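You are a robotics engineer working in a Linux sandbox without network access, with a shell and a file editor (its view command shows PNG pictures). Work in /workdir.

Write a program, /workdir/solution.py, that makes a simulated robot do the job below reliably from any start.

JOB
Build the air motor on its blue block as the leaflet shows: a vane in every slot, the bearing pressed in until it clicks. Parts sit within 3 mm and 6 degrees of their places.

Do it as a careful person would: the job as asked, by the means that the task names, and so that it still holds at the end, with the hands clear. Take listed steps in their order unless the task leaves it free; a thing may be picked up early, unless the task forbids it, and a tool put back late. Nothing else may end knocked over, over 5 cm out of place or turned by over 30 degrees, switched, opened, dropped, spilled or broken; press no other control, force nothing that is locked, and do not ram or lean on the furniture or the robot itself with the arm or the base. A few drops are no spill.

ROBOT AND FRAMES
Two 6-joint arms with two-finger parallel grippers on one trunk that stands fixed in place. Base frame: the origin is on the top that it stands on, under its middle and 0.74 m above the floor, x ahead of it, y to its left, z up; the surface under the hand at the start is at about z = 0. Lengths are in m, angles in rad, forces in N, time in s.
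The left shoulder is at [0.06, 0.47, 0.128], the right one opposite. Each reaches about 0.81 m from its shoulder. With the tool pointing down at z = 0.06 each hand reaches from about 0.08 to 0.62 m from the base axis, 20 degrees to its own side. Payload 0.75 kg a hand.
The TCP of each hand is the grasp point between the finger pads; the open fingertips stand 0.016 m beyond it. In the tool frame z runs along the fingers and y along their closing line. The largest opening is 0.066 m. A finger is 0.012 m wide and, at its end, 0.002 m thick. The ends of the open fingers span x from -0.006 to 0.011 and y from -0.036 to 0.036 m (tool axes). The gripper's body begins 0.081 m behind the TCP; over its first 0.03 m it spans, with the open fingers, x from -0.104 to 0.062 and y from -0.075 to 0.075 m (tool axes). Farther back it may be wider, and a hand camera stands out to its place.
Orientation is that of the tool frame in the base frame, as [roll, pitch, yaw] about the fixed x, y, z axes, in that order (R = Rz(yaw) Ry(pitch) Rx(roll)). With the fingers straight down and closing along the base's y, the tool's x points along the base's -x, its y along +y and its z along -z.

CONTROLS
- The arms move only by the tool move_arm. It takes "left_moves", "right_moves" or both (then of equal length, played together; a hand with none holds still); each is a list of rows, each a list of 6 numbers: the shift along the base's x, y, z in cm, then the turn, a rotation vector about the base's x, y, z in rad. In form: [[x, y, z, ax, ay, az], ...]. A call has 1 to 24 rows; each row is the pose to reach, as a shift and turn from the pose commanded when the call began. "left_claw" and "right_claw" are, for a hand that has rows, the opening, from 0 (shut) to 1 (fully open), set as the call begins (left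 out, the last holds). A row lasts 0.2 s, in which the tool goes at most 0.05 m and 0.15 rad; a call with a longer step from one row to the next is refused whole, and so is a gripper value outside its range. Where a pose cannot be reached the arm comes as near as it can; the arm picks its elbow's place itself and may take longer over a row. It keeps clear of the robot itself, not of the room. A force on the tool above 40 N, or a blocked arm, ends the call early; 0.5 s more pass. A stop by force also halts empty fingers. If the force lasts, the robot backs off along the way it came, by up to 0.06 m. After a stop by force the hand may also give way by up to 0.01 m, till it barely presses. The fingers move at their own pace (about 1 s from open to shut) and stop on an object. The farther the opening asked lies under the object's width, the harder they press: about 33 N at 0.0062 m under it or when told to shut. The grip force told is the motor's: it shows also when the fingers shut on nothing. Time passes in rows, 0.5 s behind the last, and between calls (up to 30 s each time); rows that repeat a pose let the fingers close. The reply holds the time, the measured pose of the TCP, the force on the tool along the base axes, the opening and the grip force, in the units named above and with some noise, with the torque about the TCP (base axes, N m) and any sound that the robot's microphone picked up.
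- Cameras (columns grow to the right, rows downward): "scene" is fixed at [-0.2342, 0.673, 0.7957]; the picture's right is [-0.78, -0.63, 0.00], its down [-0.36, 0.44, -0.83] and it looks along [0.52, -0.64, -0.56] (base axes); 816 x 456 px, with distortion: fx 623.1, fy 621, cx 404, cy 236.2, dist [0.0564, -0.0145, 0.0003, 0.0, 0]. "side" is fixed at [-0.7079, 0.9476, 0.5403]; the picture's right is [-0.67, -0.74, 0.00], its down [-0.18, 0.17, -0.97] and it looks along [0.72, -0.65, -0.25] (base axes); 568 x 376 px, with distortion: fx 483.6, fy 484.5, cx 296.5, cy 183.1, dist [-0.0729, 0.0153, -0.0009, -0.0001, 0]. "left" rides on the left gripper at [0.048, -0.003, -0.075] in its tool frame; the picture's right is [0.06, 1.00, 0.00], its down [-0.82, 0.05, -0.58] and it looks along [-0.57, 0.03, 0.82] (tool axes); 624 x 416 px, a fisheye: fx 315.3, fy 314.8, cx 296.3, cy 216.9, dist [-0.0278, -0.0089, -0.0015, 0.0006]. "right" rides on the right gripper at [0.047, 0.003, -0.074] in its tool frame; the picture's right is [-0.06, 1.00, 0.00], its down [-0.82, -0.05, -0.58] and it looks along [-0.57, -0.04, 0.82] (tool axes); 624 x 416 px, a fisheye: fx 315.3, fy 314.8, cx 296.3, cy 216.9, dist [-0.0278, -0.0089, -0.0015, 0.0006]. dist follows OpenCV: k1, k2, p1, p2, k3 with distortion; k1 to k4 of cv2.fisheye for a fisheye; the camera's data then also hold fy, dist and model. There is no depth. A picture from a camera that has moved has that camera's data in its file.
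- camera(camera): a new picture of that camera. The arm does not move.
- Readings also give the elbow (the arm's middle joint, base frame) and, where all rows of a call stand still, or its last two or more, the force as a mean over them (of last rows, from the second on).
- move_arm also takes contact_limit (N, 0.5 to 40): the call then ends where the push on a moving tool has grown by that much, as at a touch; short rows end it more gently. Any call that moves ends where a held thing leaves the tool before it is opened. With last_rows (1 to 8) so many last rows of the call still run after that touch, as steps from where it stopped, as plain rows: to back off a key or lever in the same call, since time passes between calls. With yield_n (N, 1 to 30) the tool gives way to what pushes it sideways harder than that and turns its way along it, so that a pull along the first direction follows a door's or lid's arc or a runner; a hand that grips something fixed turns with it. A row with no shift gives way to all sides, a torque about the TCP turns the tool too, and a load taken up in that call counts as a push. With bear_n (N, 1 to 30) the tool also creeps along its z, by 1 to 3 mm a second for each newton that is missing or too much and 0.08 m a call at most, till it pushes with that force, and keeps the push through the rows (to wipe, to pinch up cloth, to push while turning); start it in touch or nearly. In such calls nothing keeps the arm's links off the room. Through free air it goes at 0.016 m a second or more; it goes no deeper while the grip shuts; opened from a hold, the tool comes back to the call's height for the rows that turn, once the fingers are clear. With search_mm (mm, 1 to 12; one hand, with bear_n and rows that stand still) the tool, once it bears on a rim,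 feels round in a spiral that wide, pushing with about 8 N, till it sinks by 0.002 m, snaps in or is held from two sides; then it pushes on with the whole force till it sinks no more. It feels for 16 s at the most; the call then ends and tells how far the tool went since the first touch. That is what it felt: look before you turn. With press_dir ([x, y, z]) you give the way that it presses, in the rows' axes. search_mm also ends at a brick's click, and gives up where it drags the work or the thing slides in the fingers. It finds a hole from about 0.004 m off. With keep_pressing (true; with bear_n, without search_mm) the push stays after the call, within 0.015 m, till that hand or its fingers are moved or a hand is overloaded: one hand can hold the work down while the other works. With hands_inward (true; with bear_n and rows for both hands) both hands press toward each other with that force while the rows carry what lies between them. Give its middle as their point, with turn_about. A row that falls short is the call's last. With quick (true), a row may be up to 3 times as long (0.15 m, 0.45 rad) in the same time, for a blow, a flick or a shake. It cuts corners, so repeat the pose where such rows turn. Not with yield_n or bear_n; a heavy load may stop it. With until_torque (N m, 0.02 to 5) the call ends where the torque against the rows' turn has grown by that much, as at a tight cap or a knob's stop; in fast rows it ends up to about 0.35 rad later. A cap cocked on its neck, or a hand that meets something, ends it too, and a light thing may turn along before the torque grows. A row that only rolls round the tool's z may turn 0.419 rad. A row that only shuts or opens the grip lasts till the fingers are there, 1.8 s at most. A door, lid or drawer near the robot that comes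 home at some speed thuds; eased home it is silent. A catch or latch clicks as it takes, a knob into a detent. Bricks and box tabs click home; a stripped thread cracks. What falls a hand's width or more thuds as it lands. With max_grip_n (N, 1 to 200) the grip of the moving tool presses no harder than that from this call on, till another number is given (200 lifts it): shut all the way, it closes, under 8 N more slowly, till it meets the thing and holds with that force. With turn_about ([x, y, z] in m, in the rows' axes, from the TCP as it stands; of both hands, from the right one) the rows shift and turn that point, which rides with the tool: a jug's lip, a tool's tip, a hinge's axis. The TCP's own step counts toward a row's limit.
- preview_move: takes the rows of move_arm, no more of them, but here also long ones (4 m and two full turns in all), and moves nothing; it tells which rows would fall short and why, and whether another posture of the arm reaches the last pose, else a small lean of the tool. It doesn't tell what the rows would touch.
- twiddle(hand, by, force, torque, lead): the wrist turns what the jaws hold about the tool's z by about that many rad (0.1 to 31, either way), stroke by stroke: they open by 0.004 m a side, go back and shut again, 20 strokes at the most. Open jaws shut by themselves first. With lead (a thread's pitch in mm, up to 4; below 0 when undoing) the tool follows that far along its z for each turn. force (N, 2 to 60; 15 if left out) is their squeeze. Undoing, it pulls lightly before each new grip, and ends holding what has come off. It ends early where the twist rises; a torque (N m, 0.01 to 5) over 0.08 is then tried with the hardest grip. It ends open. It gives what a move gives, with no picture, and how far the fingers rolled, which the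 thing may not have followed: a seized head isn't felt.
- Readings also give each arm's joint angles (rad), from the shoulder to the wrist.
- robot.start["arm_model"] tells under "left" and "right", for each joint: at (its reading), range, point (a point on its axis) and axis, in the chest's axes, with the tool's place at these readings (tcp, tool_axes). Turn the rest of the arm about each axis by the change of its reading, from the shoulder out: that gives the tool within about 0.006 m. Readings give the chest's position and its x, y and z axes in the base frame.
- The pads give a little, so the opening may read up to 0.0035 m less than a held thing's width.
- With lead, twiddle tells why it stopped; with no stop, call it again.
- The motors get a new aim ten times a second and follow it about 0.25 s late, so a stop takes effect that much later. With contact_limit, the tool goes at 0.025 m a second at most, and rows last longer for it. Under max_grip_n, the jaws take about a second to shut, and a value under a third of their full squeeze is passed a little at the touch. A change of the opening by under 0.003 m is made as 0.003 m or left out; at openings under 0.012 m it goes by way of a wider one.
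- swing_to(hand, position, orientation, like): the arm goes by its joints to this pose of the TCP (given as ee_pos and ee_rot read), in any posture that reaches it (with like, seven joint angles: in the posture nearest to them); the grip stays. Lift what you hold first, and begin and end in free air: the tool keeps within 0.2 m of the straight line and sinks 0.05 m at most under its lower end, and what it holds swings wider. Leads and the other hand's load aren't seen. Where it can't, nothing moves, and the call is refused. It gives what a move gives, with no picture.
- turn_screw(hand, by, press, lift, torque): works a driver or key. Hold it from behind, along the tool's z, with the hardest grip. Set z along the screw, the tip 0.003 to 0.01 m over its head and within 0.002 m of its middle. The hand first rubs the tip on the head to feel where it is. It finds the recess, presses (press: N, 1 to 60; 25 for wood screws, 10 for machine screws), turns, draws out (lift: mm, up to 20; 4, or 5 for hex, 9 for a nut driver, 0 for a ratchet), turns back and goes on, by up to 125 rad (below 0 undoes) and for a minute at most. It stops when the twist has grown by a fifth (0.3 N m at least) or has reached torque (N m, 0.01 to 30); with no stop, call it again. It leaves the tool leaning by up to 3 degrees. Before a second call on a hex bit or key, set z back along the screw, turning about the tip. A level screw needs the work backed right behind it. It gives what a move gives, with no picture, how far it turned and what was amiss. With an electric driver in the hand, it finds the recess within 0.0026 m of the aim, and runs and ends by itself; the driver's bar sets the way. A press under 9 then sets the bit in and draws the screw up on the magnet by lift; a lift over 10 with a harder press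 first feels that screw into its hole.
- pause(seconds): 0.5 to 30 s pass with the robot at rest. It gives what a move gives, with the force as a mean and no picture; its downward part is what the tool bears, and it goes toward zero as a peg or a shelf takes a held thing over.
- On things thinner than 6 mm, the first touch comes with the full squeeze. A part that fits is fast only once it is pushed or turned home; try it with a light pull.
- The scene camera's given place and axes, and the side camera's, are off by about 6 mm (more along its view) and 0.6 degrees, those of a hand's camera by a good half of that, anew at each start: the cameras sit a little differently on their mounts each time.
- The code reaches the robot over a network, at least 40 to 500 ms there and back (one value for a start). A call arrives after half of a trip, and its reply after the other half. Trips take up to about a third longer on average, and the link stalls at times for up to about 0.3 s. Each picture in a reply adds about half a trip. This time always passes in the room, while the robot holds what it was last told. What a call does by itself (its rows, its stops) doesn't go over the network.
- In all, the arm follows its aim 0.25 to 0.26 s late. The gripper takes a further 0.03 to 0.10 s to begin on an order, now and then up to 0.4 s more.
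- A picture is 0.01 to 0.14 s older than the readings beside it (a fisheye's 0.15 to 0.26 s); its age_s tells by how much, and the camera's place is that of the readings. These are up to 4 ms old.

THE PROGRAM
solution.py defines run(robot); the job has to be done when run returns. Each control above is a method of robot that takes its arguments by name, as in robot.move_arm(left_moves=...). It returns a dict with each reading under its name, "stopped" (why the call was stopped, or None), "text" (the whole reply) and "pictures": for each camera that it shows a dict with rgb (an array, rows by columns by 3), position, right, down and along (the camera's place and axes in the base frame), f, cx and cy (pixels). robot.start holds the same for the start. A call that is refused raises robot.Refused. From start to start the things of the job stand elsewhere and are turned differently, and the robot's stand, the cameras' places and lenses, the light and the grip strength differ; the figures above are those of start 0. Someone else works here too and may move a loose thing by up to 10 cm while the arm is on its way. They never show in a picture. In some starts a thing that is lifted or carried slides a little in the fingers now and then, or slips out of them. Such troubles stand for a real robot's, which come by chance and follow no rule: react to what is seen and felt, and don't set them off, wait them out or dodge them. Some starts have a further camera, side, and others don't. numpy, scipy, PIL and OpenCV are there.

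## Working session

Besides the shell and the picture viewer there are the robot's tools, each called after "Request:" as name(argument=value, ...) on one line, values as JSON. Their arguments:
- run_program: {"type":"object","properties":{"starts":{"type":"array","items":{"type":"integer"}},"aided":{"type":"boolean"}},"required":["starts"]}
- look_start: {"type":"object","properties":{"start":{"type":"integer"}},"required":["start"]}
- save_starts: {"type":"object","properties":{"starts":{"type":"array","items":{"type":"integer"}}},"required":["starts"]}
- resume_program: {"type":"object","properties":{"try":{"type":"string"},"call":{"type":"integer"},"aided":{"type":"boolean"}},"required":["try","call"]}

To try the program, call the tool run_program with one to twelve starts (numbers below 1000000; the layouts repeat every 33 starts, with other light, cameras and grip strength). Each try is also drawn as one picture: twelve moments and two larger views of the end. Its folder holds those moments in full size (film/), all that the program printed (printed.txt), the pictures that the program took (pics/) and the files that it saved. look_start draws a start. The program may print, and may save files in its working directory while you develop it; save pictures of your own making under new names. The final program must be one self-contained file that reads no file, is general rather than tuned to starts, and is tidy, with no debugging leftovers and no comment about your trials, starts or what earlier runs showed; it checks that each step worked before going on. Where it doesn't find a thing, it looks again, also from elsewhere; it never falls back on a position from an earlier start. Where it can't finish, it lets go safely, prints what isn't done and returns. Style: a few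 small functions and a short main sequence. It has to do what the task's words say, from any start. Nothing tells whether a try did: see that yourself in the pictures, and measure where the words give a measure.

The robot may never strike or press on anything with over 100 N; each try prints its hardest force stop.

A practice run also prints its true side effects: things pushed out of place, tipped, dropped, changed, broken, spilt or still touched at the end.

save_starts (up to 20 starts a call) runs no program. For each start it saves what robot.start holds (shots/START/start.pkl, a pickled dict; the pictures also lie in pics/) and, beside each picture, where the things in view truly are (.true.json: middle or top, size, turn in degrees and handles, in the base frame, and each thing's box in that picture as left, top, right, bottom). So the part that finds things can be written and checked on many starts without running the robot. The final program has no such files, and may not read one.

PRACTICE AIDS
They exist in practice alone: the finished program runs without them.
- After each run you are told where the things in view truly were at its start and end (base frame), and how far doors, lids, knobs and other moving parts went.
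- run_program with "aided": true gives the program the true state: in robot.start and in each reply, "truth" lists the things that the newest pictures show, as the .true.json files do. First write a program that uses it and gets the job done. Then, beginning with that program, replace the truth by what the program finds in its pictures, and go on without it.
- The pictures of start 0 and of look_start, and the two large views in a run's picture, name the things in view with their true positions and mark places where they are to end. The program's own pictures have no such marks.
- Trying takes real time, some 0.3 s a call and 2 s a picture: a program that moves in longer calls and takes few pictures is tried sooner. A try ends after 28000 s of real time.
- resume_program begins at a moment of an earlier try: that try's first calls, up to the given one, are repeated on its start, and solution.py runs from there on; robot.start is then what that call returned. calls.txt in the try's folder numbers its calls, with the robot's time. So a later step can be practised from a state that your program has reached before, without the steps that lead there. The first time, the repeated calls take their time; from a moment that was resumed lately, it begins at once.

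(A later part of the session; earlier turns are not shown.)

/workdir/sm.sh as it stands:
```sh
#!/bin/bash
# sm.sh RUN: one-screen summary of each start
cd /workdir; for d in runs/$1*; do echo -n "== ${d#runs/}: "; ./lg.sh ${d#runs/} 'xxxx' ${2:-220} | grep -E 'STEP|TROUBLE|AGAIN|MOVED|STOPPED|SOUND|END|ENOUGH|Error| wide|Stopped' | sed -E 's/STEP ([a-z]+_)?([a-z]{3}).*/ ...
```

Request:
run_program(starts=[346,347,348,349,350,351,352,353,354,355,356,357])

```text
start 346: the program ran to its end; ended at 1327 s after 720 calls; force stops 0; side effects: none; picture: runs/094_start346/film.png
truly, at the start (base frame, m): motor bench block middle [0.247, 0.091, 0.017], turned -88.0 degrees; motor cylinder middle [0.448, 0.089, 0.023], turned -174.0 degrees; dowel pin middle [0.276, 0.226, 0.039], turned -77.0 degrees; motor rotor middle [0.364, 0.058, 0.042], turned -120.0 degrees; rotor vane middle [0.091, -0.107, 0.028], turned 27.0 degrees; rotor vane middle [0.107, -0.139, 0.028], turned 27.0 degrees; rotor vane middle [0.124, -0.171, 0.028], turned 27.0 degrees; rotor vane middle [0.14, -0.203, 0.028], turned 27.0 degrees; rotor vane middle [0.157, -0.235, 0.028], turned 27.0 degrees; rotor vane middle [0.173, -0.266, 0.028], turned 27.0 degrees; front end plate middle [0.297, -0.117, 0.006], turned 157.0 degrees; ball bearing middle [0.128, -0.036, 0.004], turned 1.0 degrees; rotor holder middle [0.267, 0.263, 0.01], turned -77.0 degrees; vane holder middle [0.132, -0.187, 0.009], turned -63.0 degrees; air motor leaflet middle [0.619, -0.047, 0.133], turned -88.0 degrees
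truly, at the end (base frame, m): motor bench block middle [0.247, 0.091, 0.017], turned -88.0 degrees; motor cylinder middle [0.247, 0.09, 0.053], turned -87.0 degrees; dowel pin middle [0.271, 0.092, 0.048], turned -179.0 degrees; motor rotor middle [0.247, 0.091, 0.061], turned -143.0 degrees; rotor vane middle [0.231, 0.097, 0.052], turned -19.0 degrees; rotor vane middle [0.245, 0.108, 0.052], turned 101.0 degrees; rotor vane middle [0.235, 0.082, 0.052], turned 40.0 degrees; rotor vane middle [0.259, 0.1, 0.052], turned 40.0 degrees; rotor vane middle [0.261, 0.085, 0.052], turned -20.0 degrees; rotor vane middle [0.248, 0.077, 0.052], turned 100.0 degrees; front end plate middle [0.247, 0.091, 0.081], turned -89.0 degrees; ball bearing middle [0.247, 0.091, 0.085], turned 60.0 degrees; rotor holder middle [0.268, 0.262, 0.01], turned -76.0 degrees

start 347: the program ran to its end; ended at 1553 s after 827 calls; force stops 0; side effects: none; picture: runs/094_start347/film.png
truly, at the start (base frame, m): motor bench block middle [0.259, 0.039, 0.017], turned -132.0 degrees; motor cylinder middle [0.282, -0.153, 0.023], turned -108.0 degrees; dowel pin middle [0.213, 0.218, 0.039], turned -120.0 degrees; motor rotor middle [0.076, 0.096, 0.042], turned 122.0 degrees; rotor vane middle [0.191, -0.11, 0.028], turned -10.0 degrees; rotor vane middle [0.184, -0.146, 0.028], turned -10.0 degrees; rotor vane middle [0.178, -0.181, 0.028], turned -10.0 degrees; rotor vane middle [0.172, -0.217, 0.028], turned -10.0 degrees; rotor vane middle [0.166, -0.252, 0.028], turned -10.0 degrees; rotor vane middle [0.16, -0.288, 0.028], turned -10.0 degrees; front end plate middle [0.107, 0.008, 0.006], turned 133.0 degrees; ball bearing middle [0.207, -0.352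, 0.004], turned -14.0 degrees; air motor leaflet middle [0.463, -0.086, 0.133], turned -89.0 degrees; rotor holder middle [0.232, 0.251, 0.01], turned -120.0 degrees; vane holder middle [0.175, -0.199, 0.009], turned -100.0 degrees
truly, at the end (base frame, m): motor bench block middle [0.259, 0.039, 0.017], turned -132.0 degrees; motor cylinder middle [0.259, 0.039, 0.053], turned -133.0 degrees; dowel pin middle [0.277, 0.022, 0.048], turned 138.0 degrees; motor rotor middle [0.259, 0.039, 0.061], turned 48.0 degrees; rotor vane middle [0.263, 0.025, 0.052], turned -70.0 degrees; rotor vane middle [0.254, 0.054, 0.052], turned -70.0 degrees; rotor vane middle [0.243, 0.042, 0.052], turned 170.0 degrees; rotor vane middle [0.249, 0.028, 0.052], turned 50.0 degrees; rotor vane middle [0.274, 0.036, 0.052], turned -10.0 degrees; rotor vane middle [0.27, 0.051, 0.052], turned 50.0 degrees; front end plate middle [0.259, 0.039, 0.081], turned -131.0 degrees; ball bearing middle [0.259, 0.039, 0.085], turned -87.0 degrees; rotor holder middle [0.232, 0.251, 0.01], turned -120.0 degrees

start 348: the program ran to its end; ended at 1241 s after 667 calls; force stops 0; side effects: none; picture: runs/094_start348/film.png
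truly, at the start (base frame, m): motor bench block middle [0.313, -0.059, 0.017], turned -8.0 degrees; motor cylinder middle [0.172, 0.171, 0.023], turned -114.0 degrees; dowel pin middle [0.396, 0.166, 0.039], turned -53.0 degrees; motor rotor middle [0.211, 0.049, 0.042], turned 12.0 degrees; rotor vane middle [0.266, -0.254, 0.028], turned 5.0 degrees; rotor vane middle [0.269, -0.29, 0.028], turned 5.0 degrees; rotor vane middle [0.272, -0.326, 0.028], turned 5.0 degrees; rotor vane middle [0.276, -0.362, 0.028], turned 5.0 degrees; rotor vane middle [0.279, -0.398, 0.028], turned 5.0 degrees; rotor vane middle [0.282, -0.434, 0.028], turned 5.0 degrees; front end plate middle [0.366, -0.252, 0.006], turned 36.0 degrees; ball bearing middle [0.108, -0.151, 0.004], turned 115.0 degrees; vane holder middle [0.274, -0.344, 0.009], turned -85.0 degrees; rotor holder middle [0.373, 0.196, 0.01], turned -53.0 degrees; fuse stand middle [0.275, 0.79, 0.007], turned 0.0 degrees
truly, at the end (base frame, m): motor bench block middle [0.313, -0.059, 0.017], turned -8.0 degrees; motor cylinder middle [0.313, -0.059, 0.053], turned -7.0 degrees; dowel pin middle [0.316, -0.034, 0.048], turned -65.0 degrees; motor rotor middle [0.313, -0.059, 0.061], turned -125.0 degrees; rotor vane middle [0.306, -0.045, 0.052], turned -63.0 degrees; rotor vane middle [0.305, -0.07, 0.052], turned 54.0 degrees; rotor vane middle [0.318, -0.072, 0.052], turned 115.0 degrees; rotor vane middle [0.299, -0.058, 0.052], turned -6.0 degrees; rotor vane middle [0.327, -0.06, 0.052], turned 175.0 degrees; rotor vane middle [0.321, -0.048, 0.052], turned 54.0 degrees; front end plate middle [0.312, -0.059, 0.081], turned -8.0 degrees; ball bearing middle [0.312, -0.059, 0.085], turned 108.0 degrees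; vane holder middle [0.277, -0.348, 0.009], turned -85.0 degrees; fuse stand middle [0.275, 0.79, 0.007], turned 0.0 degrees

start 349: the program ran to its end; ended at 1608 s after 758 calls; force stops 0; side effects: none; picture: runs/094_start349/film.png
truly, at the start (base frame, m): motor bench block middle [0.42, 0.122, 0.017], turned -180.0 degrees; motor cylinder middle [0.327, -0.195, 0.023], turned -167.0 degrees; dowel pin middle [0.152, 0.224, 0.039], turned -93.0 degrees; motor rotor middle [0.281, 0.13, 0.042], turned 101.0 degrees; rotor vane middle [0.132, -0.044, 0.028], turned 24.0 degrees; rotor vane middle [0.146, -0.077, 0.028], turned 24.0 degrees; rotor vane middle [0.161, -0.11, 0.028], turned 24.0 degrees; rotor vane middle [0.175, -0.143, 0.028], turned 24.0 degrees; rotor vane middle [0.19, -0.175, 0.028], turned 24.0 degrees; rotor vane middle [0.204, -0.208, 0.028], turned 24.0 degrees; front end plate middle [0.128, 0.062, 0.006], turned -95.0 degrees; ball bearing middle [0.46, -0.265, 0.004], turned -54.0 degrees; vane holder middle [0.168, -0.126, 0.009], turned -66.0 degrees; rotor holder middle [0.154, 0.262, 0.01], turned -93.0 degrees; air motor leaflet middle [0.599, 0.006, 0.133], turned -90.0 degrees
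truly, at the end (base frame, m): motor bench block middle [0.42, 0.122, 0.017], turned 180.0 degrees; motor cylinder middle [0.419, 0.121, 0.053], turned -178.0 degrees; dowel pin middle [0.42, 0.097, 0.048], turned 31.0 degrees; motor rotor middle [0.42, 0.122, 0.061], turned -179.0 degrees; rotor vane middle [0.404, 0.121, 0.052], turned -176.0 degrees; rotor vane middle [0.411, 0.136, 0.052], turned 124.0 degrees; rotor vane middle [0.412, 0.108, 0.052], turned -117.0 degrees; rotor vane middle [0.428, 0.108, 0.052], turned 123.0 degrees; rotor vane middle [0.436, 0.122, 0.052], turned -176.0 degrees; rotor vane middle [0.427, 0.136, 0.052], turned -117.0 degrees; front end plate middle [0.42, 0.121, 0.081], turned -179.0 degrees; ball bearing middle [0.42, 0.121, 0.085], turned 56.0 degrees

start 350: the program ran to its end; ended at 1332 s after 661 calls; force stops 0; side effects: none; picture: runs/094_start350/film.png
truly, at the start (base frame, m): motor bench block middle [0.363, -0.245, 0.017], turned 53.0 degrees; motor cylinder middle [0.348, 0.101, 0.023], turned 86.0 degrees; dowel pin middle [0.256, 0.192, 0.039], turned -60.0 degrees; motor rotor middle [0.136, -0.009, 0.042], turned 63.0 degrees; rotor vane middle [0.173, -0.146, 0.028], turned -26.0 degrees; rotor vane middle [0.158, -0.179, 0.028], turned -26.0 degrees; rotor vane middle [0.142, -0.211, 0.028], turned -26.0 degrees; rotor vane middle [0.126, -0.244, 0.028], turned -26.0 degrees; rotor vane middle [0.111, -0.276, 0.028], turned -26.0 degrees; rotor vane middle [0.095, -0.309, 0.028], turned -26.0 degrees; front end plate middle [0.363, -0.014, 0.006], turned -125.0 degrees; ball bearing middle [0.251, -0.326, 0.004], turned -172.0 degrees; rotor holder middle [0.237, 0.225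, 0.01], turned -60.0 degrees; vane holder middle [0.134, -0.227, 0.009], turned -116.0 degrees
truly, at the end (base frame, m): motor bench block middle [0.363, -0.245, 0.017], turned 53.0 degrees; motor cylinder middle [0.363, -0.245, 0.053], turned 51.0 degrees; dowel pin middle [0.344, -0.23, 0.048], turned -156.0 degrees; motor rotor middle [0.363, -0.245, 0.061], turned -7.0 degrees; rotor vane middle [0.358, -0.232, 0.052], turned 113.0 degrees; rotor vane middle [0.348, -0.243, 0.052], turned 175.0 degrees; rotor vane middle [0.371, -0.234, 0.052], turned -126.0 degrees; rotor vane middle [0.354, -0.256, 0.052], turned -127.0 degrees; rotor vane middle [0.377, -0.247, 0.052], turned 173.0 degrees; rotor vane middle [0.368, -0.258, 0.052], turned 113.0 degrees; front end plate middle [0.363, -0.245, 0.081], turned 50.0 degrees; ball bearing middle [0.363, -0.245, 0.085], turned -147.0 degrees; fuse stand middle [0.225, 0.84, 0.007], turned 0.0 degrees

start 351: the program ran to its end; ended at 1108 s after 612 calls; force stops 0; side effects: none; picture: runs/094_start351/film.png
truly, at the start (base frame, m): motor bench block middle [0.323, -0.09, 0.017], turned -114.0 degrees; motor cylinder middle [0.194, -0.001, 0.023], turned -108.0 degrees; dowel pin middle [0.314, 0.191, 0.039], turned -61.0 degrees; motor rotor middle [0.094, 0.078, 0.042], turned -97.0 degrees; rotor vane middle [0.134, -0.217, 0.028], turned 18.0 degrees; rotor vane middle [0.146, -0.251, 0.028], turned 18.0 degrees; rotor vane middle [0.157, -0.286, 0.028], turned 18.0 degrees; rotor vane middle [0.168, -0.32, 0.028], turned 18.0 degrees; rotor vane middle [0.18, -0.354, 0.028], turned 18.0 degrees; rotor vane middle [0.191, -0.388, 0.028], turned 18.0 degrees; front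 end plate middle [0.234, -0.527, 0.006], turned -52.0 degrees; ball bearing middle [0.317, -0.276, 0.004], turned 170.0 degrees; vane holder middle [0.163, -0.303, 0.009], turned -72.0 degrees; rotor holder middle [0.295, 0.224, 0.01], turned -61.0 degrees; fuse stand middle [0.275, 0.79, 0.007], turned 0.0 degrees
truly, at the end (base frame, m): motor bench block middle [0.323, -0.09, 0.017], turned -114.0 degrees; motor cylinder middle [0.323, -0.09, 0.053], turned -114.0 degrees; dowel pin middle [0.346, -0.1, 0.048], turned -23.0 degrees; motor rotor middle [0.323, -0.09, 0.061], turned -113.0 degrees; rotor vane middle [0.309, -0.092, 0.052], turned 6.0 degrees; rotor vane middle [0.315, -0.079, 0.052], turned -53.0 degrees; rotor vane middle [0.317, -0.103, 0.052], turned 67.0 degrees; rotor vane middle [0.328, -0.077, 0.052], turned 67.0 degrees; rotor vane middle [0.331, -0.101, 0.052], turned 127.0 degrees; rotor vane middle [0.337, -0.088, 0.052], turned -173.0 degrees; front end plate middle [0.323, -0.09, 0.081], turned -114.0 degrees; ball bearing middle [0.323, -0.09, 0.085], turned 177.0 degrees; vane holder middle [0.168, -0.293, 0.009], turned -70.0 degrees

start 352: the program ran to its end; ended at 1460 s after 708 calls; force stops 0; side effects: none; picture: runs/094_start352/film.png
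truly, at the start (base frame, m): motor bench block middle [0.174, -0.091, 0.017], turned -96.0 degrees; motor cylinder middle [0.096, -0.272, 0.023], turned 80.0 degrees; dowel pin middle [0.315, -0.019, 0.039], turned -105.0 degrees; motor rotor middle [0.405, 0.15, 0.042], turned 134.0 degrees; rotor vane middle [0.265, -0.202, 0.028], turned -21.0 degrees; rotor vane middle [0.252, -0.236, 0.028], turned -21.0 degrees; rotor vane middle [0.239, -0.27, 0.028], turned -21.0 degrees; rotor vane middle [0.226, -0.303, 0.028], turned -21.0 degrees; rotor vane middle [0.213, -0.337, 0.028], turned -21.0 degrees; rotor vane middle [0.2, -0.37, 0.028], turned -21.0 degrees; front end plate middle [0.386, -0.423, 0.006], turned 167.0 degrees; ball bearing middle [0.286, -0.563, 0.004], turned -123.0 degrees; rotor holder middle [0.324, 0.018, 0.01], turned -105.0 degrees; air motor leaflet middle [0.535, -0.149, 0.133], turned -93.0 degrees; vane holder middle [0.232, -0.286, 0.009], turned -111.0 degrees
truly, at the end (base frame, m): motor bench block middle [0.174, -0.091, 0.017], turned -96.0 degrees; motor cylinder middle [0.174, -0.092, 0.053], turned -95.0 degrees; dowel pin middle [0.198, -0.094, 0.048], turned -8.0 degrees; motor rotor middle [0.174, -0.091, 0.061], turned 87.0 degrees; rotor vane middle [0.187, -0.084, 0.052], turned -152.0 degrees; rotor vane middle [0.186, -0.099, 0.052], turned 146.0 degrees; rotor vane middle [0.175, -0.077, 0.052], turned 85.0 degrees; rotor vane middle [0.173, -0.105, 0.052], turned 86.0 degrees; rotor vane middle [0.162, -0.084, 0.052], turned 146.0 degrees; rotor vane middle [0.161, -0.098, 0.052], turned -153.0 degrees; front end plate middle [0.174, -0.091, 0.081], turned -97.0 degrees; ball bearing middle [0.174, -0.091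, 0.085], turned -37.0 degrees; vane holder middle [0.241, -0.284, 0.009], turned -110.0 degrees

start 353: the program ran to its end; ended at 1170 s after 643 calls; force stops 0; side effects: none; picture: runs/094_start353/film.png
truly, at the start (base frame, m): motor bench block middle [0.287, 0.052, 0.017], turned -116.0 degrees; motor cylinder middle [0.419, 0.089, 0.023], turned -14.0 degrees; dowel pin middle [0.197, 0.206, 0.039], turned -103.0 degrees; motor rotor middle [0.295, 0.17, 0.042], turned 104.0 degrees; rotor vane middle [0.282, -0.105, 0.028], turned -6.0 degrees; rotor vane middle [0.278, -0.141, 0.028], turned -6.0 degrees; rotor vane middle [0.275, -0.177, 0.028], turned -6.0 degrees; rotor vane middle [0.271, -0.213, 0.028], turned -6.0 degrees; rotor vane middle [0.268, -0.249, 0.028], turned -6.0 degrees; rotor vane middle [0.264, -0.284, 0.028], turned -6.0 degrees; front end plate middle [0.429, -0.32, 0.006], turned -7.0 degrees; ball bearing middle [0.425, -0.04, 0.004], turned -38.0 degrees; vane holder middle [0.273, -0.195, 0.009], turned -96.0 degrees; rotor holder middle [0.206, 0.243, 0.01], turned -103.0 degrees; air motor leaflet middle [0.609, -0.083, 0.133], turned -90.0 degrees
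truly, at the end (base frame, m): motor bench block middle [0.287, 0.052, 0.017], turned -116.0 degrees; motor cylinder middle [0.287, 0.051, 0.053], turned -114.0 degrees; dowel pin middle [0.31, 0.041, 0.048], turned 154.0 degrees; motor rotor middle [0.288, 0.052, 0.061], turned 125.0 degrees; rotor vane middle [0.301, 0.053, 0.052], turned 5.0 degrees; rotor vane middle [0.296, 0.04, 0.052], turned 126.0 degrees; rotor vane middle [0.295, 0.067, 0.052], turned 67.0 degrees; rotor vane middle [0.281, 0.039, 0.052], turned 66.0 degrees; rotor vane middle [0.279, 0.063, 0.052], turned 126.0 degrees; rotor vane middle [0.272, 0.05, 0.052], turned 6.0 degrees; front end plate middle [0.288, 0.052, 0.081], turned -117.0 degrees; ball bearing middle [0.288, 0.052, 0.085], turned -36.0 degrees; rotor holder middle [0.207, 0.242, 0.01], turned -102.0 degrees

start 354: the program ran to its end; ended at 1179 s after 632 calls; force stops 0; side effects: none; picture: runs/094_start354/film.png
truly, at the start (base frame, m): motor bench block middle [0.324, -0.096, 0.017], turned -97.0 degrees; motor cylinder middle [0.236, 0.072, 0.023], turned -72.0 degrees; dowel pin middle [0.193, 0.202, 0.039], turned -63.0 degrees; motor rotor middle [0.137, 0.014, 0.042], turned -129.0 degrees; rotor vane middle [0.177, -0.094, 0.028], turned 1.0 degrees; rotor vane middle [0.178, -0.13, 0.028], turned 1.0 degrees; rotor vane middle [0.178, -0.166, 0.028], turned 1.0 degrees; rotor vane middle [0.179, -0.202, 0.028], turned 1.0 degrees; rotor vane middle [0.179, -0.238, 0.028], turned 1.0 degrees; rotor vane middle [0.18, -0.274, 0.028], turned 1.0 degrees; front end plate middle [0.35, -0.402, 0.006], turned 77.0 degrees; ball bearing middle [0.05, -0.115, 0.004], turned -97.0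 degrees; vane holder middle [0.178, -0.184, 0.009], turned -89.0 degrees; rotor holder middle [0.176, 0.236, 0.01], turned -63.0 degrees
truly, at the end (base frame, m): motor bench block middle [0.324, -0.096, 0.017], turned -97.0 degrees; motor cylinder middle [0.324, -0.096, 0.053], turned -98.0 degrees; dowel pin middle [0.348, -0.099, 0.048], turned -8.0 degrees; motor rotor middle [0.324, -0.096, 0.061], turned -157.0 degrees; rotor vane middle [0.336, -0.091, 0.052], turned -157.0 degrees; rotor vane middle [0.334, -0.104, 0.052], turned 143.0 degrees; rotor vane middle [0.325, -0.081, 0.052], turned -97.0 degrees; rotor vane middle [0.322, -0.11, 0.052], turned 82.0 degrees; rotor vane middle [0.312, -0.087, 0.052], turned -38.0 degrees; rotor vane middle [0.311, -0.101, 0.052], turned 23.0 degrees; front end plate middle [0.324, -0.096, 0.081], turned -98.0 degrees; ball bearing middle [0.324, -0.096, 0.085], turned -133.0 degrees

start 355: the program ran to its end; ended at 1451 s after 718 calls; force stops 1, the hardest at 40 N; side effects: none; picture: runs/094_start355/film.png
truly, at the start (base frame, m): motor bench block middle [0.293, 0.02, 0.017], turned -144.0 degrees; motor cylinder middle [0.287, -0.219, 0.023], turned -133.0 degrees; dowel pin middle [0.279, 0.205, 0.039], turned -85.0 degrees; motor rotor middle [0.142, 0.16, 0.042], turned -133.0 degrees; rotor vane middle [0.082, -0.125, 0.028], turned 19.0 degrees; rotor vane middle [0.094, -0.16, 0.028], turned 19.0 degrees; rotor vane middle [0.105, -0.194, 0.028], turned 19.0 degrees; rotor vane middle [0.117, -0.228, 0.028], turned 19.0 degrees; rotor vane middle [0.128, -0.262, 0.028], turned 19.0 degrees; rotor vane middle [0.14, -0.296, 0.028], turned 19.0 degrees; front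 end plate middle [0.194, -0.421, 0.006], turned -159.0 degrees; ball bearing middle [0.36, -0.408, 0.004], turned -137.0 degrees; air motor leaflet middle [0.544, -0.032, 0.133], turned -93.0 degrees; rotor holder middle [0.276, 0.243, 0.01], turned -85.0 degrees; vane holder middle [0.111, -0.211, 0.009], turned -71.0 degrees
truly, at the end (base frame, m): motor bench block middle [0.293, 0.019, 0.017], turned -144.0 degrees; motor cylinder middle [0.293, 0.019, 0.053], turned -144.0 degrees; dowel pin middle [0.307, -0.001, 0.049], turned -146.0 degrees; motor rotor middle [0.293, 0.019, 0.061], turned -146.0 degrees; rotor vane middle [0.292, 0.034, 0.052], turned 95.0 degrees; rotor vane middle [0.279, 0.026, 0.052], turned -26.0 degrees; rotor vane middle [0.28, 0.01, 0.052], turned 36.0 degrees; rotor vane middle [0.304, 0.027, 0.052], turned 34.0 degrees; rotor vane middle [0.294, 0.005, 0.052], turned 95.0 degrees; rotor vane middle [0.306, 0.013, 0.052], turned -24.0 degrees; front end plate middle [0.293, 0.019, 0.081], turned -145.0 degrees; ball bearing middle [0.293, 0.019, 0.085], turned -42.0 degrees; fuse stand middle [0.225, 0.84, 0.007], turned 0.0 degrees; rotor holder middle [0.277, 0.243, 0.01], turned -85.0 degrees

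start 356: the program ran to its end; ended at 1361 s after 664 calls; force stops 0; side effects: none; picture: runs/094_start356/film.png
truly, at the start (base frame, m): motor bench block middle [0.14, 0.022, 0.017], turned 8.0 degrees; motor cylinder middle [0.307, -0.025, 0.023], turned 65.0 degrees; dowel pin middle [0.371, 0.173, 0.039], turned -112.0 degrees; motor rotor middle [0.15, 0.152, 0.042], turned -112.0 degrees; rotor vane middle [0.146, -0.217, 0.028], turned 11.0 degrees; rotor vane middle [0.153, -0.253, 0.028], turned 11.0 degrees; rotor vane middle [0.16, -0.288, 0.028], turned 11.0 degrees; rotor vane middle [0.167, -0.323, 0.028], turned 11.0 degrees; rotor vane middle [0.174, -0.359, 0.028], turned 11.0 degrees; rotor vane middle [0.181, -0.394, 0.028], turned 11.0 degrees; front end plate middle [0.411, 0.089, 0.006], turned 90.0 degrees; ball bearing middle [0.341, -0.233, 0.004], turned -100.0 degrees; rotor holder middle [0.385, 0.208, 0.01], turned -112.0 degrees; vane holder middle [0.164, -0.306, 0.009], turned -79.0 degrees; fuse stand middle [0.275, 0.79, 0.007], turned 0.0 degrees
truly, at the end (base frame, m): motor bench block middle [0.14, 0.022, 0.017], turned 8.0 degrees; motor cylinder middle [0.14, 0.022, 0.053], turned 9.0 degrees; dowel pin middle [0.136, 0.046, 0.048], turned -136.0 degrees; motor rotor middle [0.139, 0.022, 0.061], turned -110.0 degrees; rotor vane middle [0.126, 0.019, 0.052], turned 10.0 degrees; front end plate middle [0.139, 0.021, 0.081], turned 7.0 degrees; ball bearing middle [0.139, 0.021, 0.085], turned -28.0 degrees; fuse stand middle [0.275, 0.79, 0.007], turned 0.0 degrees; vane holder middle [0.169, -0.301, 0.009], turned -77.0 degrees

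start 357: the program ran to its end; ended at 1314 s after 705 calls; force stops 0; side effects: none; picture: runs/094_start357/film.png
truly, at the start (base frame, m): motor bench block middle [0.337, 0.061, 0.017], turned -122.0 degrees; motor cylinder middle [0.195, 0.019, 0.023], turned 22.0 degrees; dowel pin middle [0.233, 0.223, 0.039], turned -115.0 degrees; motor rotor middle [0.106, 0.168, 0.042], turned -157.0 degrees; rotor vane middle [0.138, -0.222, 0.028], turned 26.0 degrees; rotor vane middle [0.154, -0.255, 0.028], turned 26.0 degrees; rotor vane middle [0.17, -0.287, 0.028], turned 26.0 degrees; rotor vane middle [0.185, -0.319, 0.028], turned 26.0 degrees; rotor vane middle [0.201, -0.352, 0.028], turned 26.0 degrees; rotor vane middle [0.217, -0.384, 0.028], turned 26.0 degrees; front end plate middle [0.256, -0.112, 0.006], turned -163.0 degrees; ball bearing middle [0.119, -0.02, 0.004], turned 161.0 degrees; air motor leaflet middle [0.575, 0.03, 0.133], turned -90.0 degrees; vane holder middle [0.178, -0.303, 0.009], turned -64.0 degrees; rotor holder middle [0.248, 0.258, 0.01], turned -115.0 degrees
truly, at the end (base frame, m): motor bench block middle [0.337, 0.061, 0.017], turned -122.0 degrees; motor cylinder middle [0.337, 0.061, 0.053], turned -124.0 degrees; dowel pin middle [0.358, 0.047, 0.048], turned 178.0 degrees; motor rotor middle [0.337, 0.061, 0.061], turned 178.0 degrees; rotor vane middle [0.33, 0.075, 0.052], turned -60.0 degrees; rotor vane middle [0.345, 0.074, 0.052], turned 60.0 degrees; rotor vane middle [0.32, 0.061, 0.052], turned 0.0 degrees; rotor vane middle [0.352, 0.06, 0.052], turned -1.0 degrees; rotor vane middle [0.329, 0.048, 0.052], turned 59.0 degrees; rotor vane middle [0.343, 0.048, 0.052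], turned 118.0 degrees; front end plate middle [0.337, 0.06, 0.081], turned -122.0 degrees; ball bearing middle [0.337, 0.06, 0.085], turned -143.0 degrees; vane holder middle [0.18, -0.298, 0.009], turned -63.0 degrees; rotor holder middle [0.249, 0.258, 0.01], turned -114.0 degrees
```

```bash
cd /workdir && cmp solution.py final_v20a.py && echo same && wc -l solution.py && for d in runs/094_start*; do echo "== $d"; cat $d/printed.txt | head -5; wc -l $d/calls.txt; done; ls runs/094_start356
```

```text
same
1920 solution.py
== runs/094_start346
720 runs/094_start346/calls.txt
== runs/094_start347
827 runs/094_start347/calls.txt
== runs/094_start348
667 runs/094_start348/calls.txt
== runs/094_start349
758 runs/094_start349/calls.txt
== runs/094_start350
661 runs/094_start350/calls.txt
== runs/094_start351
612 runs/094_start351/calls.txt
== runs/094_start352
708 runs/094_start352/calls.txt
== runs/094_start353
643 runs/094_start353/calls.txt
== runs/094_start354
632 runs/094_start354/calls.txt
== runs/094_start355
718 runs/094_start355/calls.txt
== runs/094_start356
664 runs/094_start356/calls.txt
== runs/094_start357
705 runs/094_start357/calls.txt
calls.txt
film
film.png
pics
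printed.txt
solution.py
```

View /workdir/runs/094_start356/film.png

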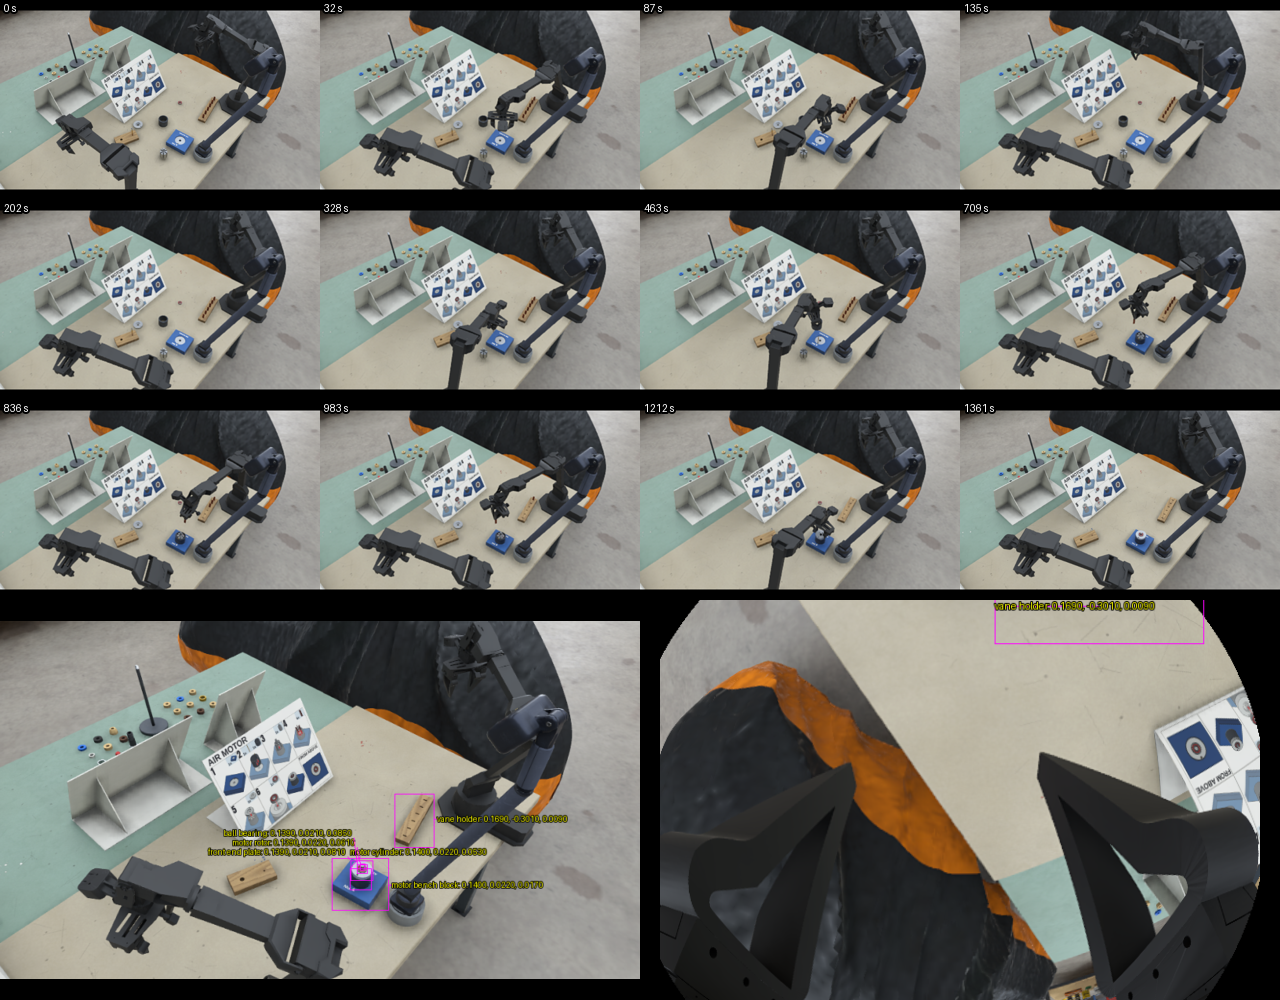

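```bash
cd /workdir && cmp solution.py runs/094_start356/solution.py && echo same; head -5 runs/094_start347/calls.txt | cut -c1-200; tail -3 runs/094_start356/calls.txt | cut -c1-200; grep -il "left the\|leaves\|slip" runs/094_start*/calls.txt; ls src; tail -120 solution.py
```

```text
same
1 0.1 s camera
2 5.9 s move_arm
3 11.4 s move_arm
4 15.2 s move_arm
5 15.4 s camera
662 1353.6 s move_arm
663 1359.2 s move_arm
664 1360.9 s move_arm
a_geometry.py
b_pictures.py
c_outlines.py
d_arm.py
e_finding.py
f_steps.py
    confirm(arm, rotor)


def square_rotor(bench):
    """Turns the rotor so that the pin stands between two slots."""
    locate(bench, bench.block)
    find_slots(bench.active)
    if abs(wrap(yaw_of(bench.rotor.at), SIXTH)) > 0.06:
        turn_rotor(bench, 0)


def set_vane(bench):
    vane = next((vane for vane in bench.vanes if vane.parent is not bench.rotor), None)
    if vane is None:
        return
    taken = [other.at for other in bench.vanes if other.parent is bench.rotor]
    free = [k for k, home in enumerate(VANE_HOMES) if all(np.linalg.norm((at - home)[:2, 3]) > 0.008 for at in taken)]
    if not vane.known:
        raise Trouble('a vane has missed its slot')
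    homes = [VANE_HOMES[k] for k in (free if vane.held else next_homes(bench, vane, free))]
    arm, grip = install(bench, vane, bench.rotor, homes, (49, 41, 34, 29), (0.7, 0.45, 3, 20, 20))
    vane.at = pose(-0.045 * vane.at[:3, 3] * [1, 1, 0]) @ vane.at
    sink(arm, vane, grip, 0.029)
    let_go(arm, vane)
    slot = round(bearing_of(vane.at[:3, 3]) / SIXTH)
    end = next((ends[slot] for ends in vane_ends(arm) if ends[slot]), 0)
    if not end:
        vane.put(None, None, LYING)
        raise Trouble('a vane has missed its slot')
    if end > 0.0218 and len(taken) < len(SLOTS) - 1:
        tuck_vanes(bench)


def check_vanes(bench):
    locate(bench, bench.block)
    if tuck_vanes(bench) < len(SLOTS):
        raise Trouble('a slot is empty')
    square_rotor(bench)


def set_plate(bench):
    to_pin = apply(bench.pin.at, [0, 0, bench.pin.height]) + apply(bench.cylinder.at, PIN_HOME[:3, 3])
    home = flat(0, 0, np.clip(bearing_of(to_pin) - np.pi / 2, -0.03, 0.03), 0.0753)
    arm, _ = install(bench, bench.plate, bench.block, [home], (32, 28.5, 23, 16, 11, 7, 3, -3), (0.7, 0.7, 2.5, 15, 10))
    confirm(arm, bench.plate)


def set_bearing(bench):
    homes = [flat(0, 0, yaw, 0.085) for yaw in ALL_ROUND[::2]]
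    arm, _ = install(bench, bench.bearing, bench.block, homes, (22, 13, 7, 3), (0.6, 0.6, 3, 20, 100))
    confirm(arm, bench.bearing, 0.004)


def press_bearing(bench):
    """Presses the bearing down with the fingertips astride the shaft, harder each time, till it snaps in."""
    rotor = bench.rotor
    rotor.hold, rotor.opening = 0.081, 0.019
    locate(bench, bench.block)
    arm, grip = plan(bench, rotor, [rotor.pose])
    reach_for(arm, rotor, grip)
    for force in (6, 12, 18, 24, 30):
        arm.send([arm.command] * 10, bear_n=force, press_dir=[0, 0, -1])
        if re.search('snap|click', str(arm.reply.get('heard'))):
            return let_go(arm, rotor)
    raise Trouble('the bearing does not click')


# ---------------------------------------------------------------- the job

STEPS = (overview, get_bearings, find_parts, set_pin, set_cylinder, press_pin, set_rotor, square_rotor, *[set_vane] * 6,
         check_vanes, set_plate, set_bearing, press_bearing)
MISHAPS = (Trouble, ValueError, LookupError, cv2.error)


def back_off(bench):
    """After a mishap, lifts the hands clear; what has slipped out is to be sought below the hand."""
    for part in bench.carried:
        if not part.parent.holds(part):
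            part.put(None, flat(*part.pose[:2, 3], 0), LYING)
    for arm in bench.arms:
        if not bench.carried:
            arm.grip(arm.opening + 0.012)
        if arm.pose[2, 3] < 0.15:
            arm.mishaps.append(arm.joints)
            with suppress(Trouble):
                arm.rise(0.07)
        if not bench.carried:
            arm.grip(OPEN)


def put_away(parts):
    for part in parts:
        with suppress(Trouble):
            set_down(part.parent, part, free_spot(part, part.parent, part.pose))


def attempt(bench, step):
    """Tries a step four times; for the third try, a loose part that is still in a hand is put down and taken anew."""
    for tries_left in (3, 2, 1, 0):
        try:
            put_away([part for part in bench.carried if part in bench.loose and tries_left == 1])
            return step(bench)
        except MISHAPS:
            back_off(bench)
            if not tries_left:
                raise


def run(robot):
    bench = Bench(robot)
    for done, step in enumerate(STEPS):
        try:
            attempt(bench, step)
        except MISHAPS as trouble:
            print(f'Stopped, as {trouble}. Not done:', ', '.join(step.__name__.replace('_', ' ') for step in STEPS[done:]))
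            break
    put_away(bench.carried)
    for arm in bench.arms:
        with suppress(Trouble):
            arm.park()
```

View /workdir/runs/094_start347/film.png

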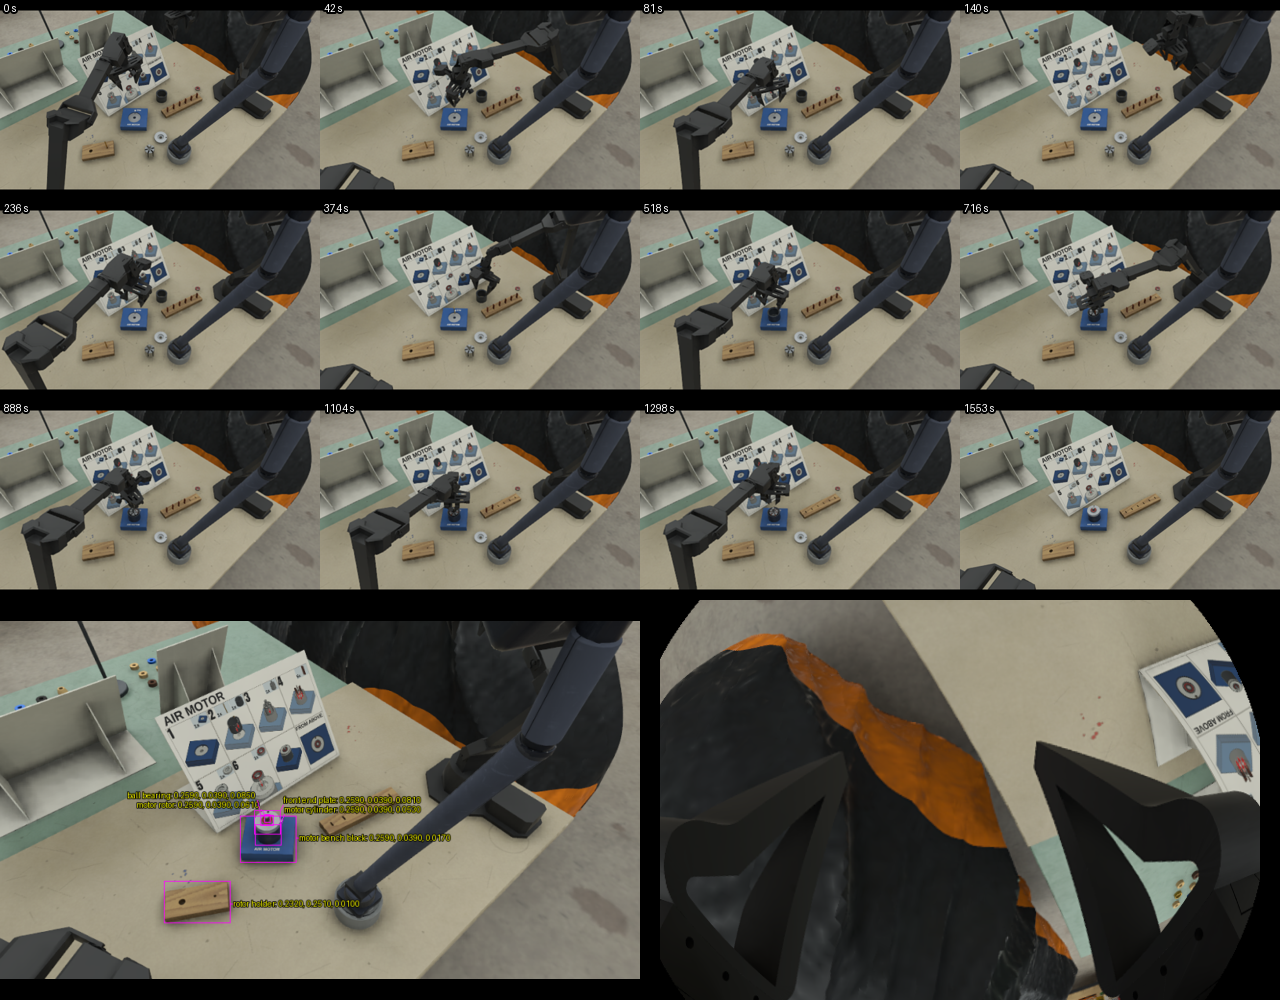

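View /workdir/runs/094_start349/film.png

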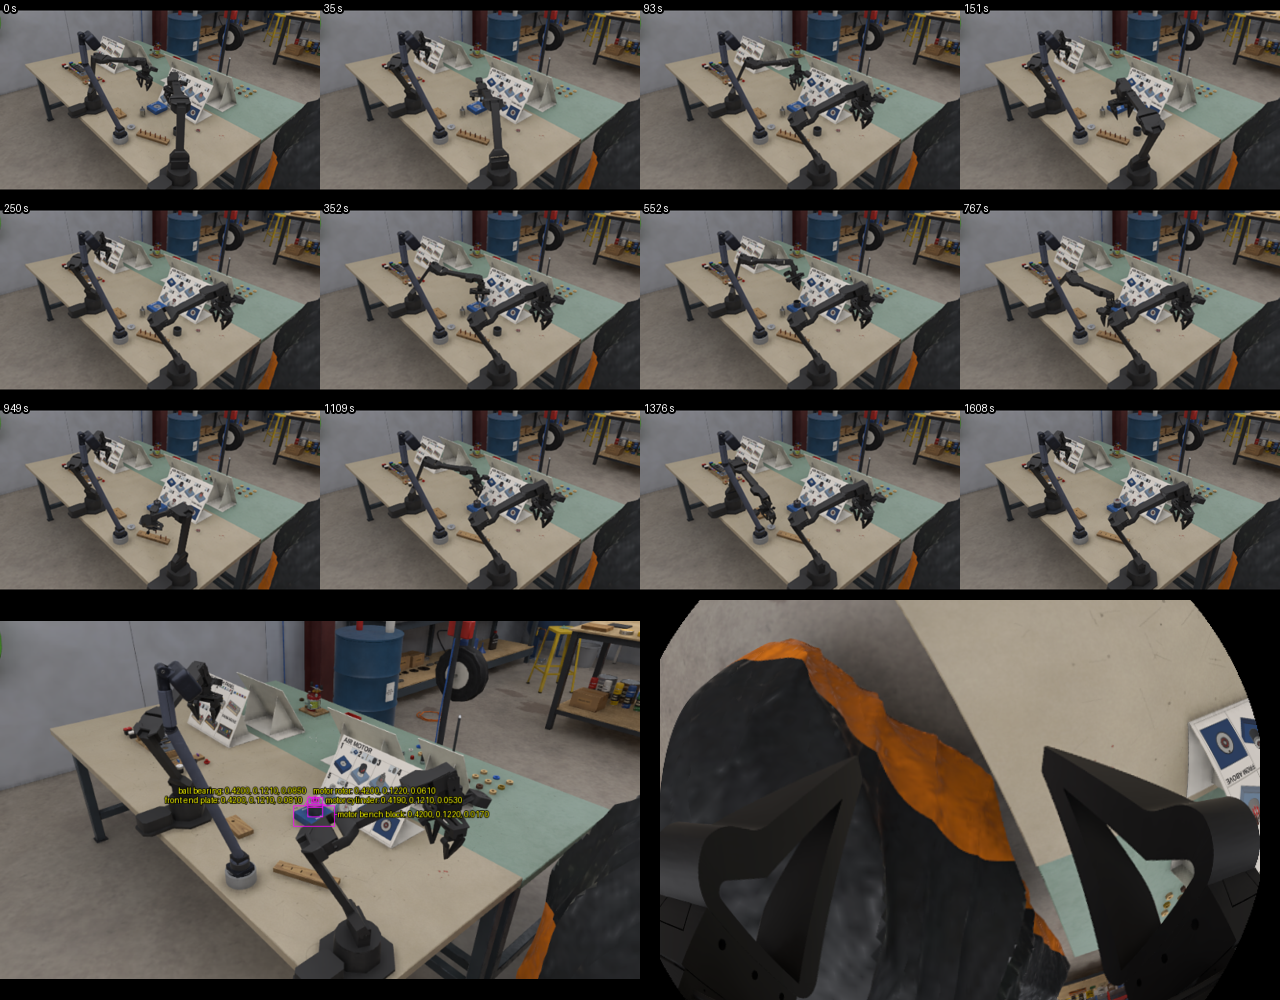

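```bash
cd /workdir && cat t94.py; for d in runs/094_start*; do echo -n "$d: "; ls $d/pics | grep -c png; done; for d in runs/094_start*; do echo "== $d"; awk '{ $1="";$2="";$3=""; print }' $d/calls.txt | sort | uniq -c | sort -rn | tr '\n' ';' | cut -c1-400; echo; done
```

```text
import glob,os,sys,cv2,numpy as np
fs=sorted(glob.glob(f'runs/{sys.argv[1]}/pics/*.png'),key=lambda f:int(os.path.basename(f).split('_')[0]))
row=[]
for f in eval('fs[%s]'%sys.argv[2]):
    im=cv2.resize(cv2.imread(f)[:240,150:450],None,fx=.62,fy=.62); cv2.putText(im,os.path.basename(f)[:3],(2,15),0,.5,(0,255,255),1); row.append(im)
while len(row)%8: row.append(row[0]*0)
cv2.imwrite('v/a.png',np.vstack([np.hstack(row[k:k+8]) for k in range(0,len(row),8)]))
runs/094_start346: 276
runs/094_start347: 313
runs/094_start348: 266
runs/094_start349: 277
runs/094_start350: 265
runs/094_start351: 249
runs/094_start352: 286
runs/094_start353: 258
runs/094_start354: 250
runs/094_start355: 285
runs/094_start356: 270
runs/094_start357: 276
== runs/094_start346
    446    move_arm;    272    camera;      2    preview_move;

== runs/094_start347
    515    move_arm;    309    camera;      3    preview_move;

== runs/094_start348
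    401    move_arm;    262    camera;      4    preview_move;

== runs/094_start349
    485    move_arm;    273    camera;

== runs/094_start350
    396    move_arm;    261    camera;      4    preview_move;

== runs/094_start351
    361    move_arm;    245    camera;      6    preview_move;

== runs/094_start352
    421    move_arm;    282    camera;      5    preview_move;

== runs/094_start353
    389    move_arm;    254    camera;

== runs/094_start354
    384    move_arm;    246    camera;      2    preview_move;

== runs/094_start355
    433    move_arm;    281    camera;      4    preview_move;

== runs/094_start356
    393    move_arm;    266    camera;      5    preview_move;

== runs/094_start357
    427    move_arm;    272    camera;      6    preview_move;
```

```bash
cd /workdir; grep -n "VANE_HOMES =\|^SLOTS\|def vane_ends\|def tuck_vanes\|def turn_rotor\|def next_homes" solution.py; sed -n '/^def vane_ends/,/^def next_homes/p' solution.py | head -190; cat sm2.sh
```

```text
420:SLOTS, ALL_ROUND = np.arange(6) * SIXTH, np.arange(24) * TURN / 24
1677:def turn_rotor(bench, angle):
1694:def vane_ends(arm):
1711:def next_homes(bench, vane, free):
1737:def tuck_vanes(bench):
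1748:VANE_HOMES = [spin(slot) @ pose((0.0137, 0, 0.011), (0, 0.05, 0)) @ spin(half) for slot in SLOTS for half in (0, np.pi)]
def vane_ends(arm):
    """View by view, how far from the rotor's axis the brown of a vane reaches in each slot; zero if none shows.

    The first view is from where the hand is, and the others are from both sides, as the shaft may hide a slot.
    """
    rotor, radii = arm.bench.rotor, np.arange(0.014, 0.026, 0.0004)
    face = apply(rotor.pose, [0, 0, 0.056])
    aside = apply(spin(bearing_of(face - arm.shoulder)), [0, -0.05, 0])
    for side in (0, 1, -1):
        if not side or look_at(arm, face + side * aside, 0.09, 1.4 * side):
            picture = track(arm, arm.bench.stack)
            frame = inverse(picture.eye) @ rotor.pose
            lines = [apply(frame @ flat(0, 0, slot, 0.0545), np.outer(radii, [1, 0, 0])) for slot in SLOTS]
            brown = picture.sample(picture.rgb, picture.pixels(np.array(lines))) @ [1, -1.2, 0]
            yield np.max(radii * (brown > max(9, 0.5 * brown.max())), 1)


def next_homes(bench, vane, free):
#!/bin/bash
cd /workdir; ./sm.sh $1 | sed -E 's/\[[0-9]+ c[0-9]+\] ?//g; s/\(52,([0-9.]+),0\)/\1/g; s/MOVED ([a-z ]+) \[[^;]*;/MV \1;/g; s/ove;bea;par;//; s/(cyl|rot|pla|bea) \[-?[01] -?[01] (53|61|81|85)\] -?[0-9]+\/0,//g; s/AGAIN/A/g' | cut -c1-${2:-600}
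```

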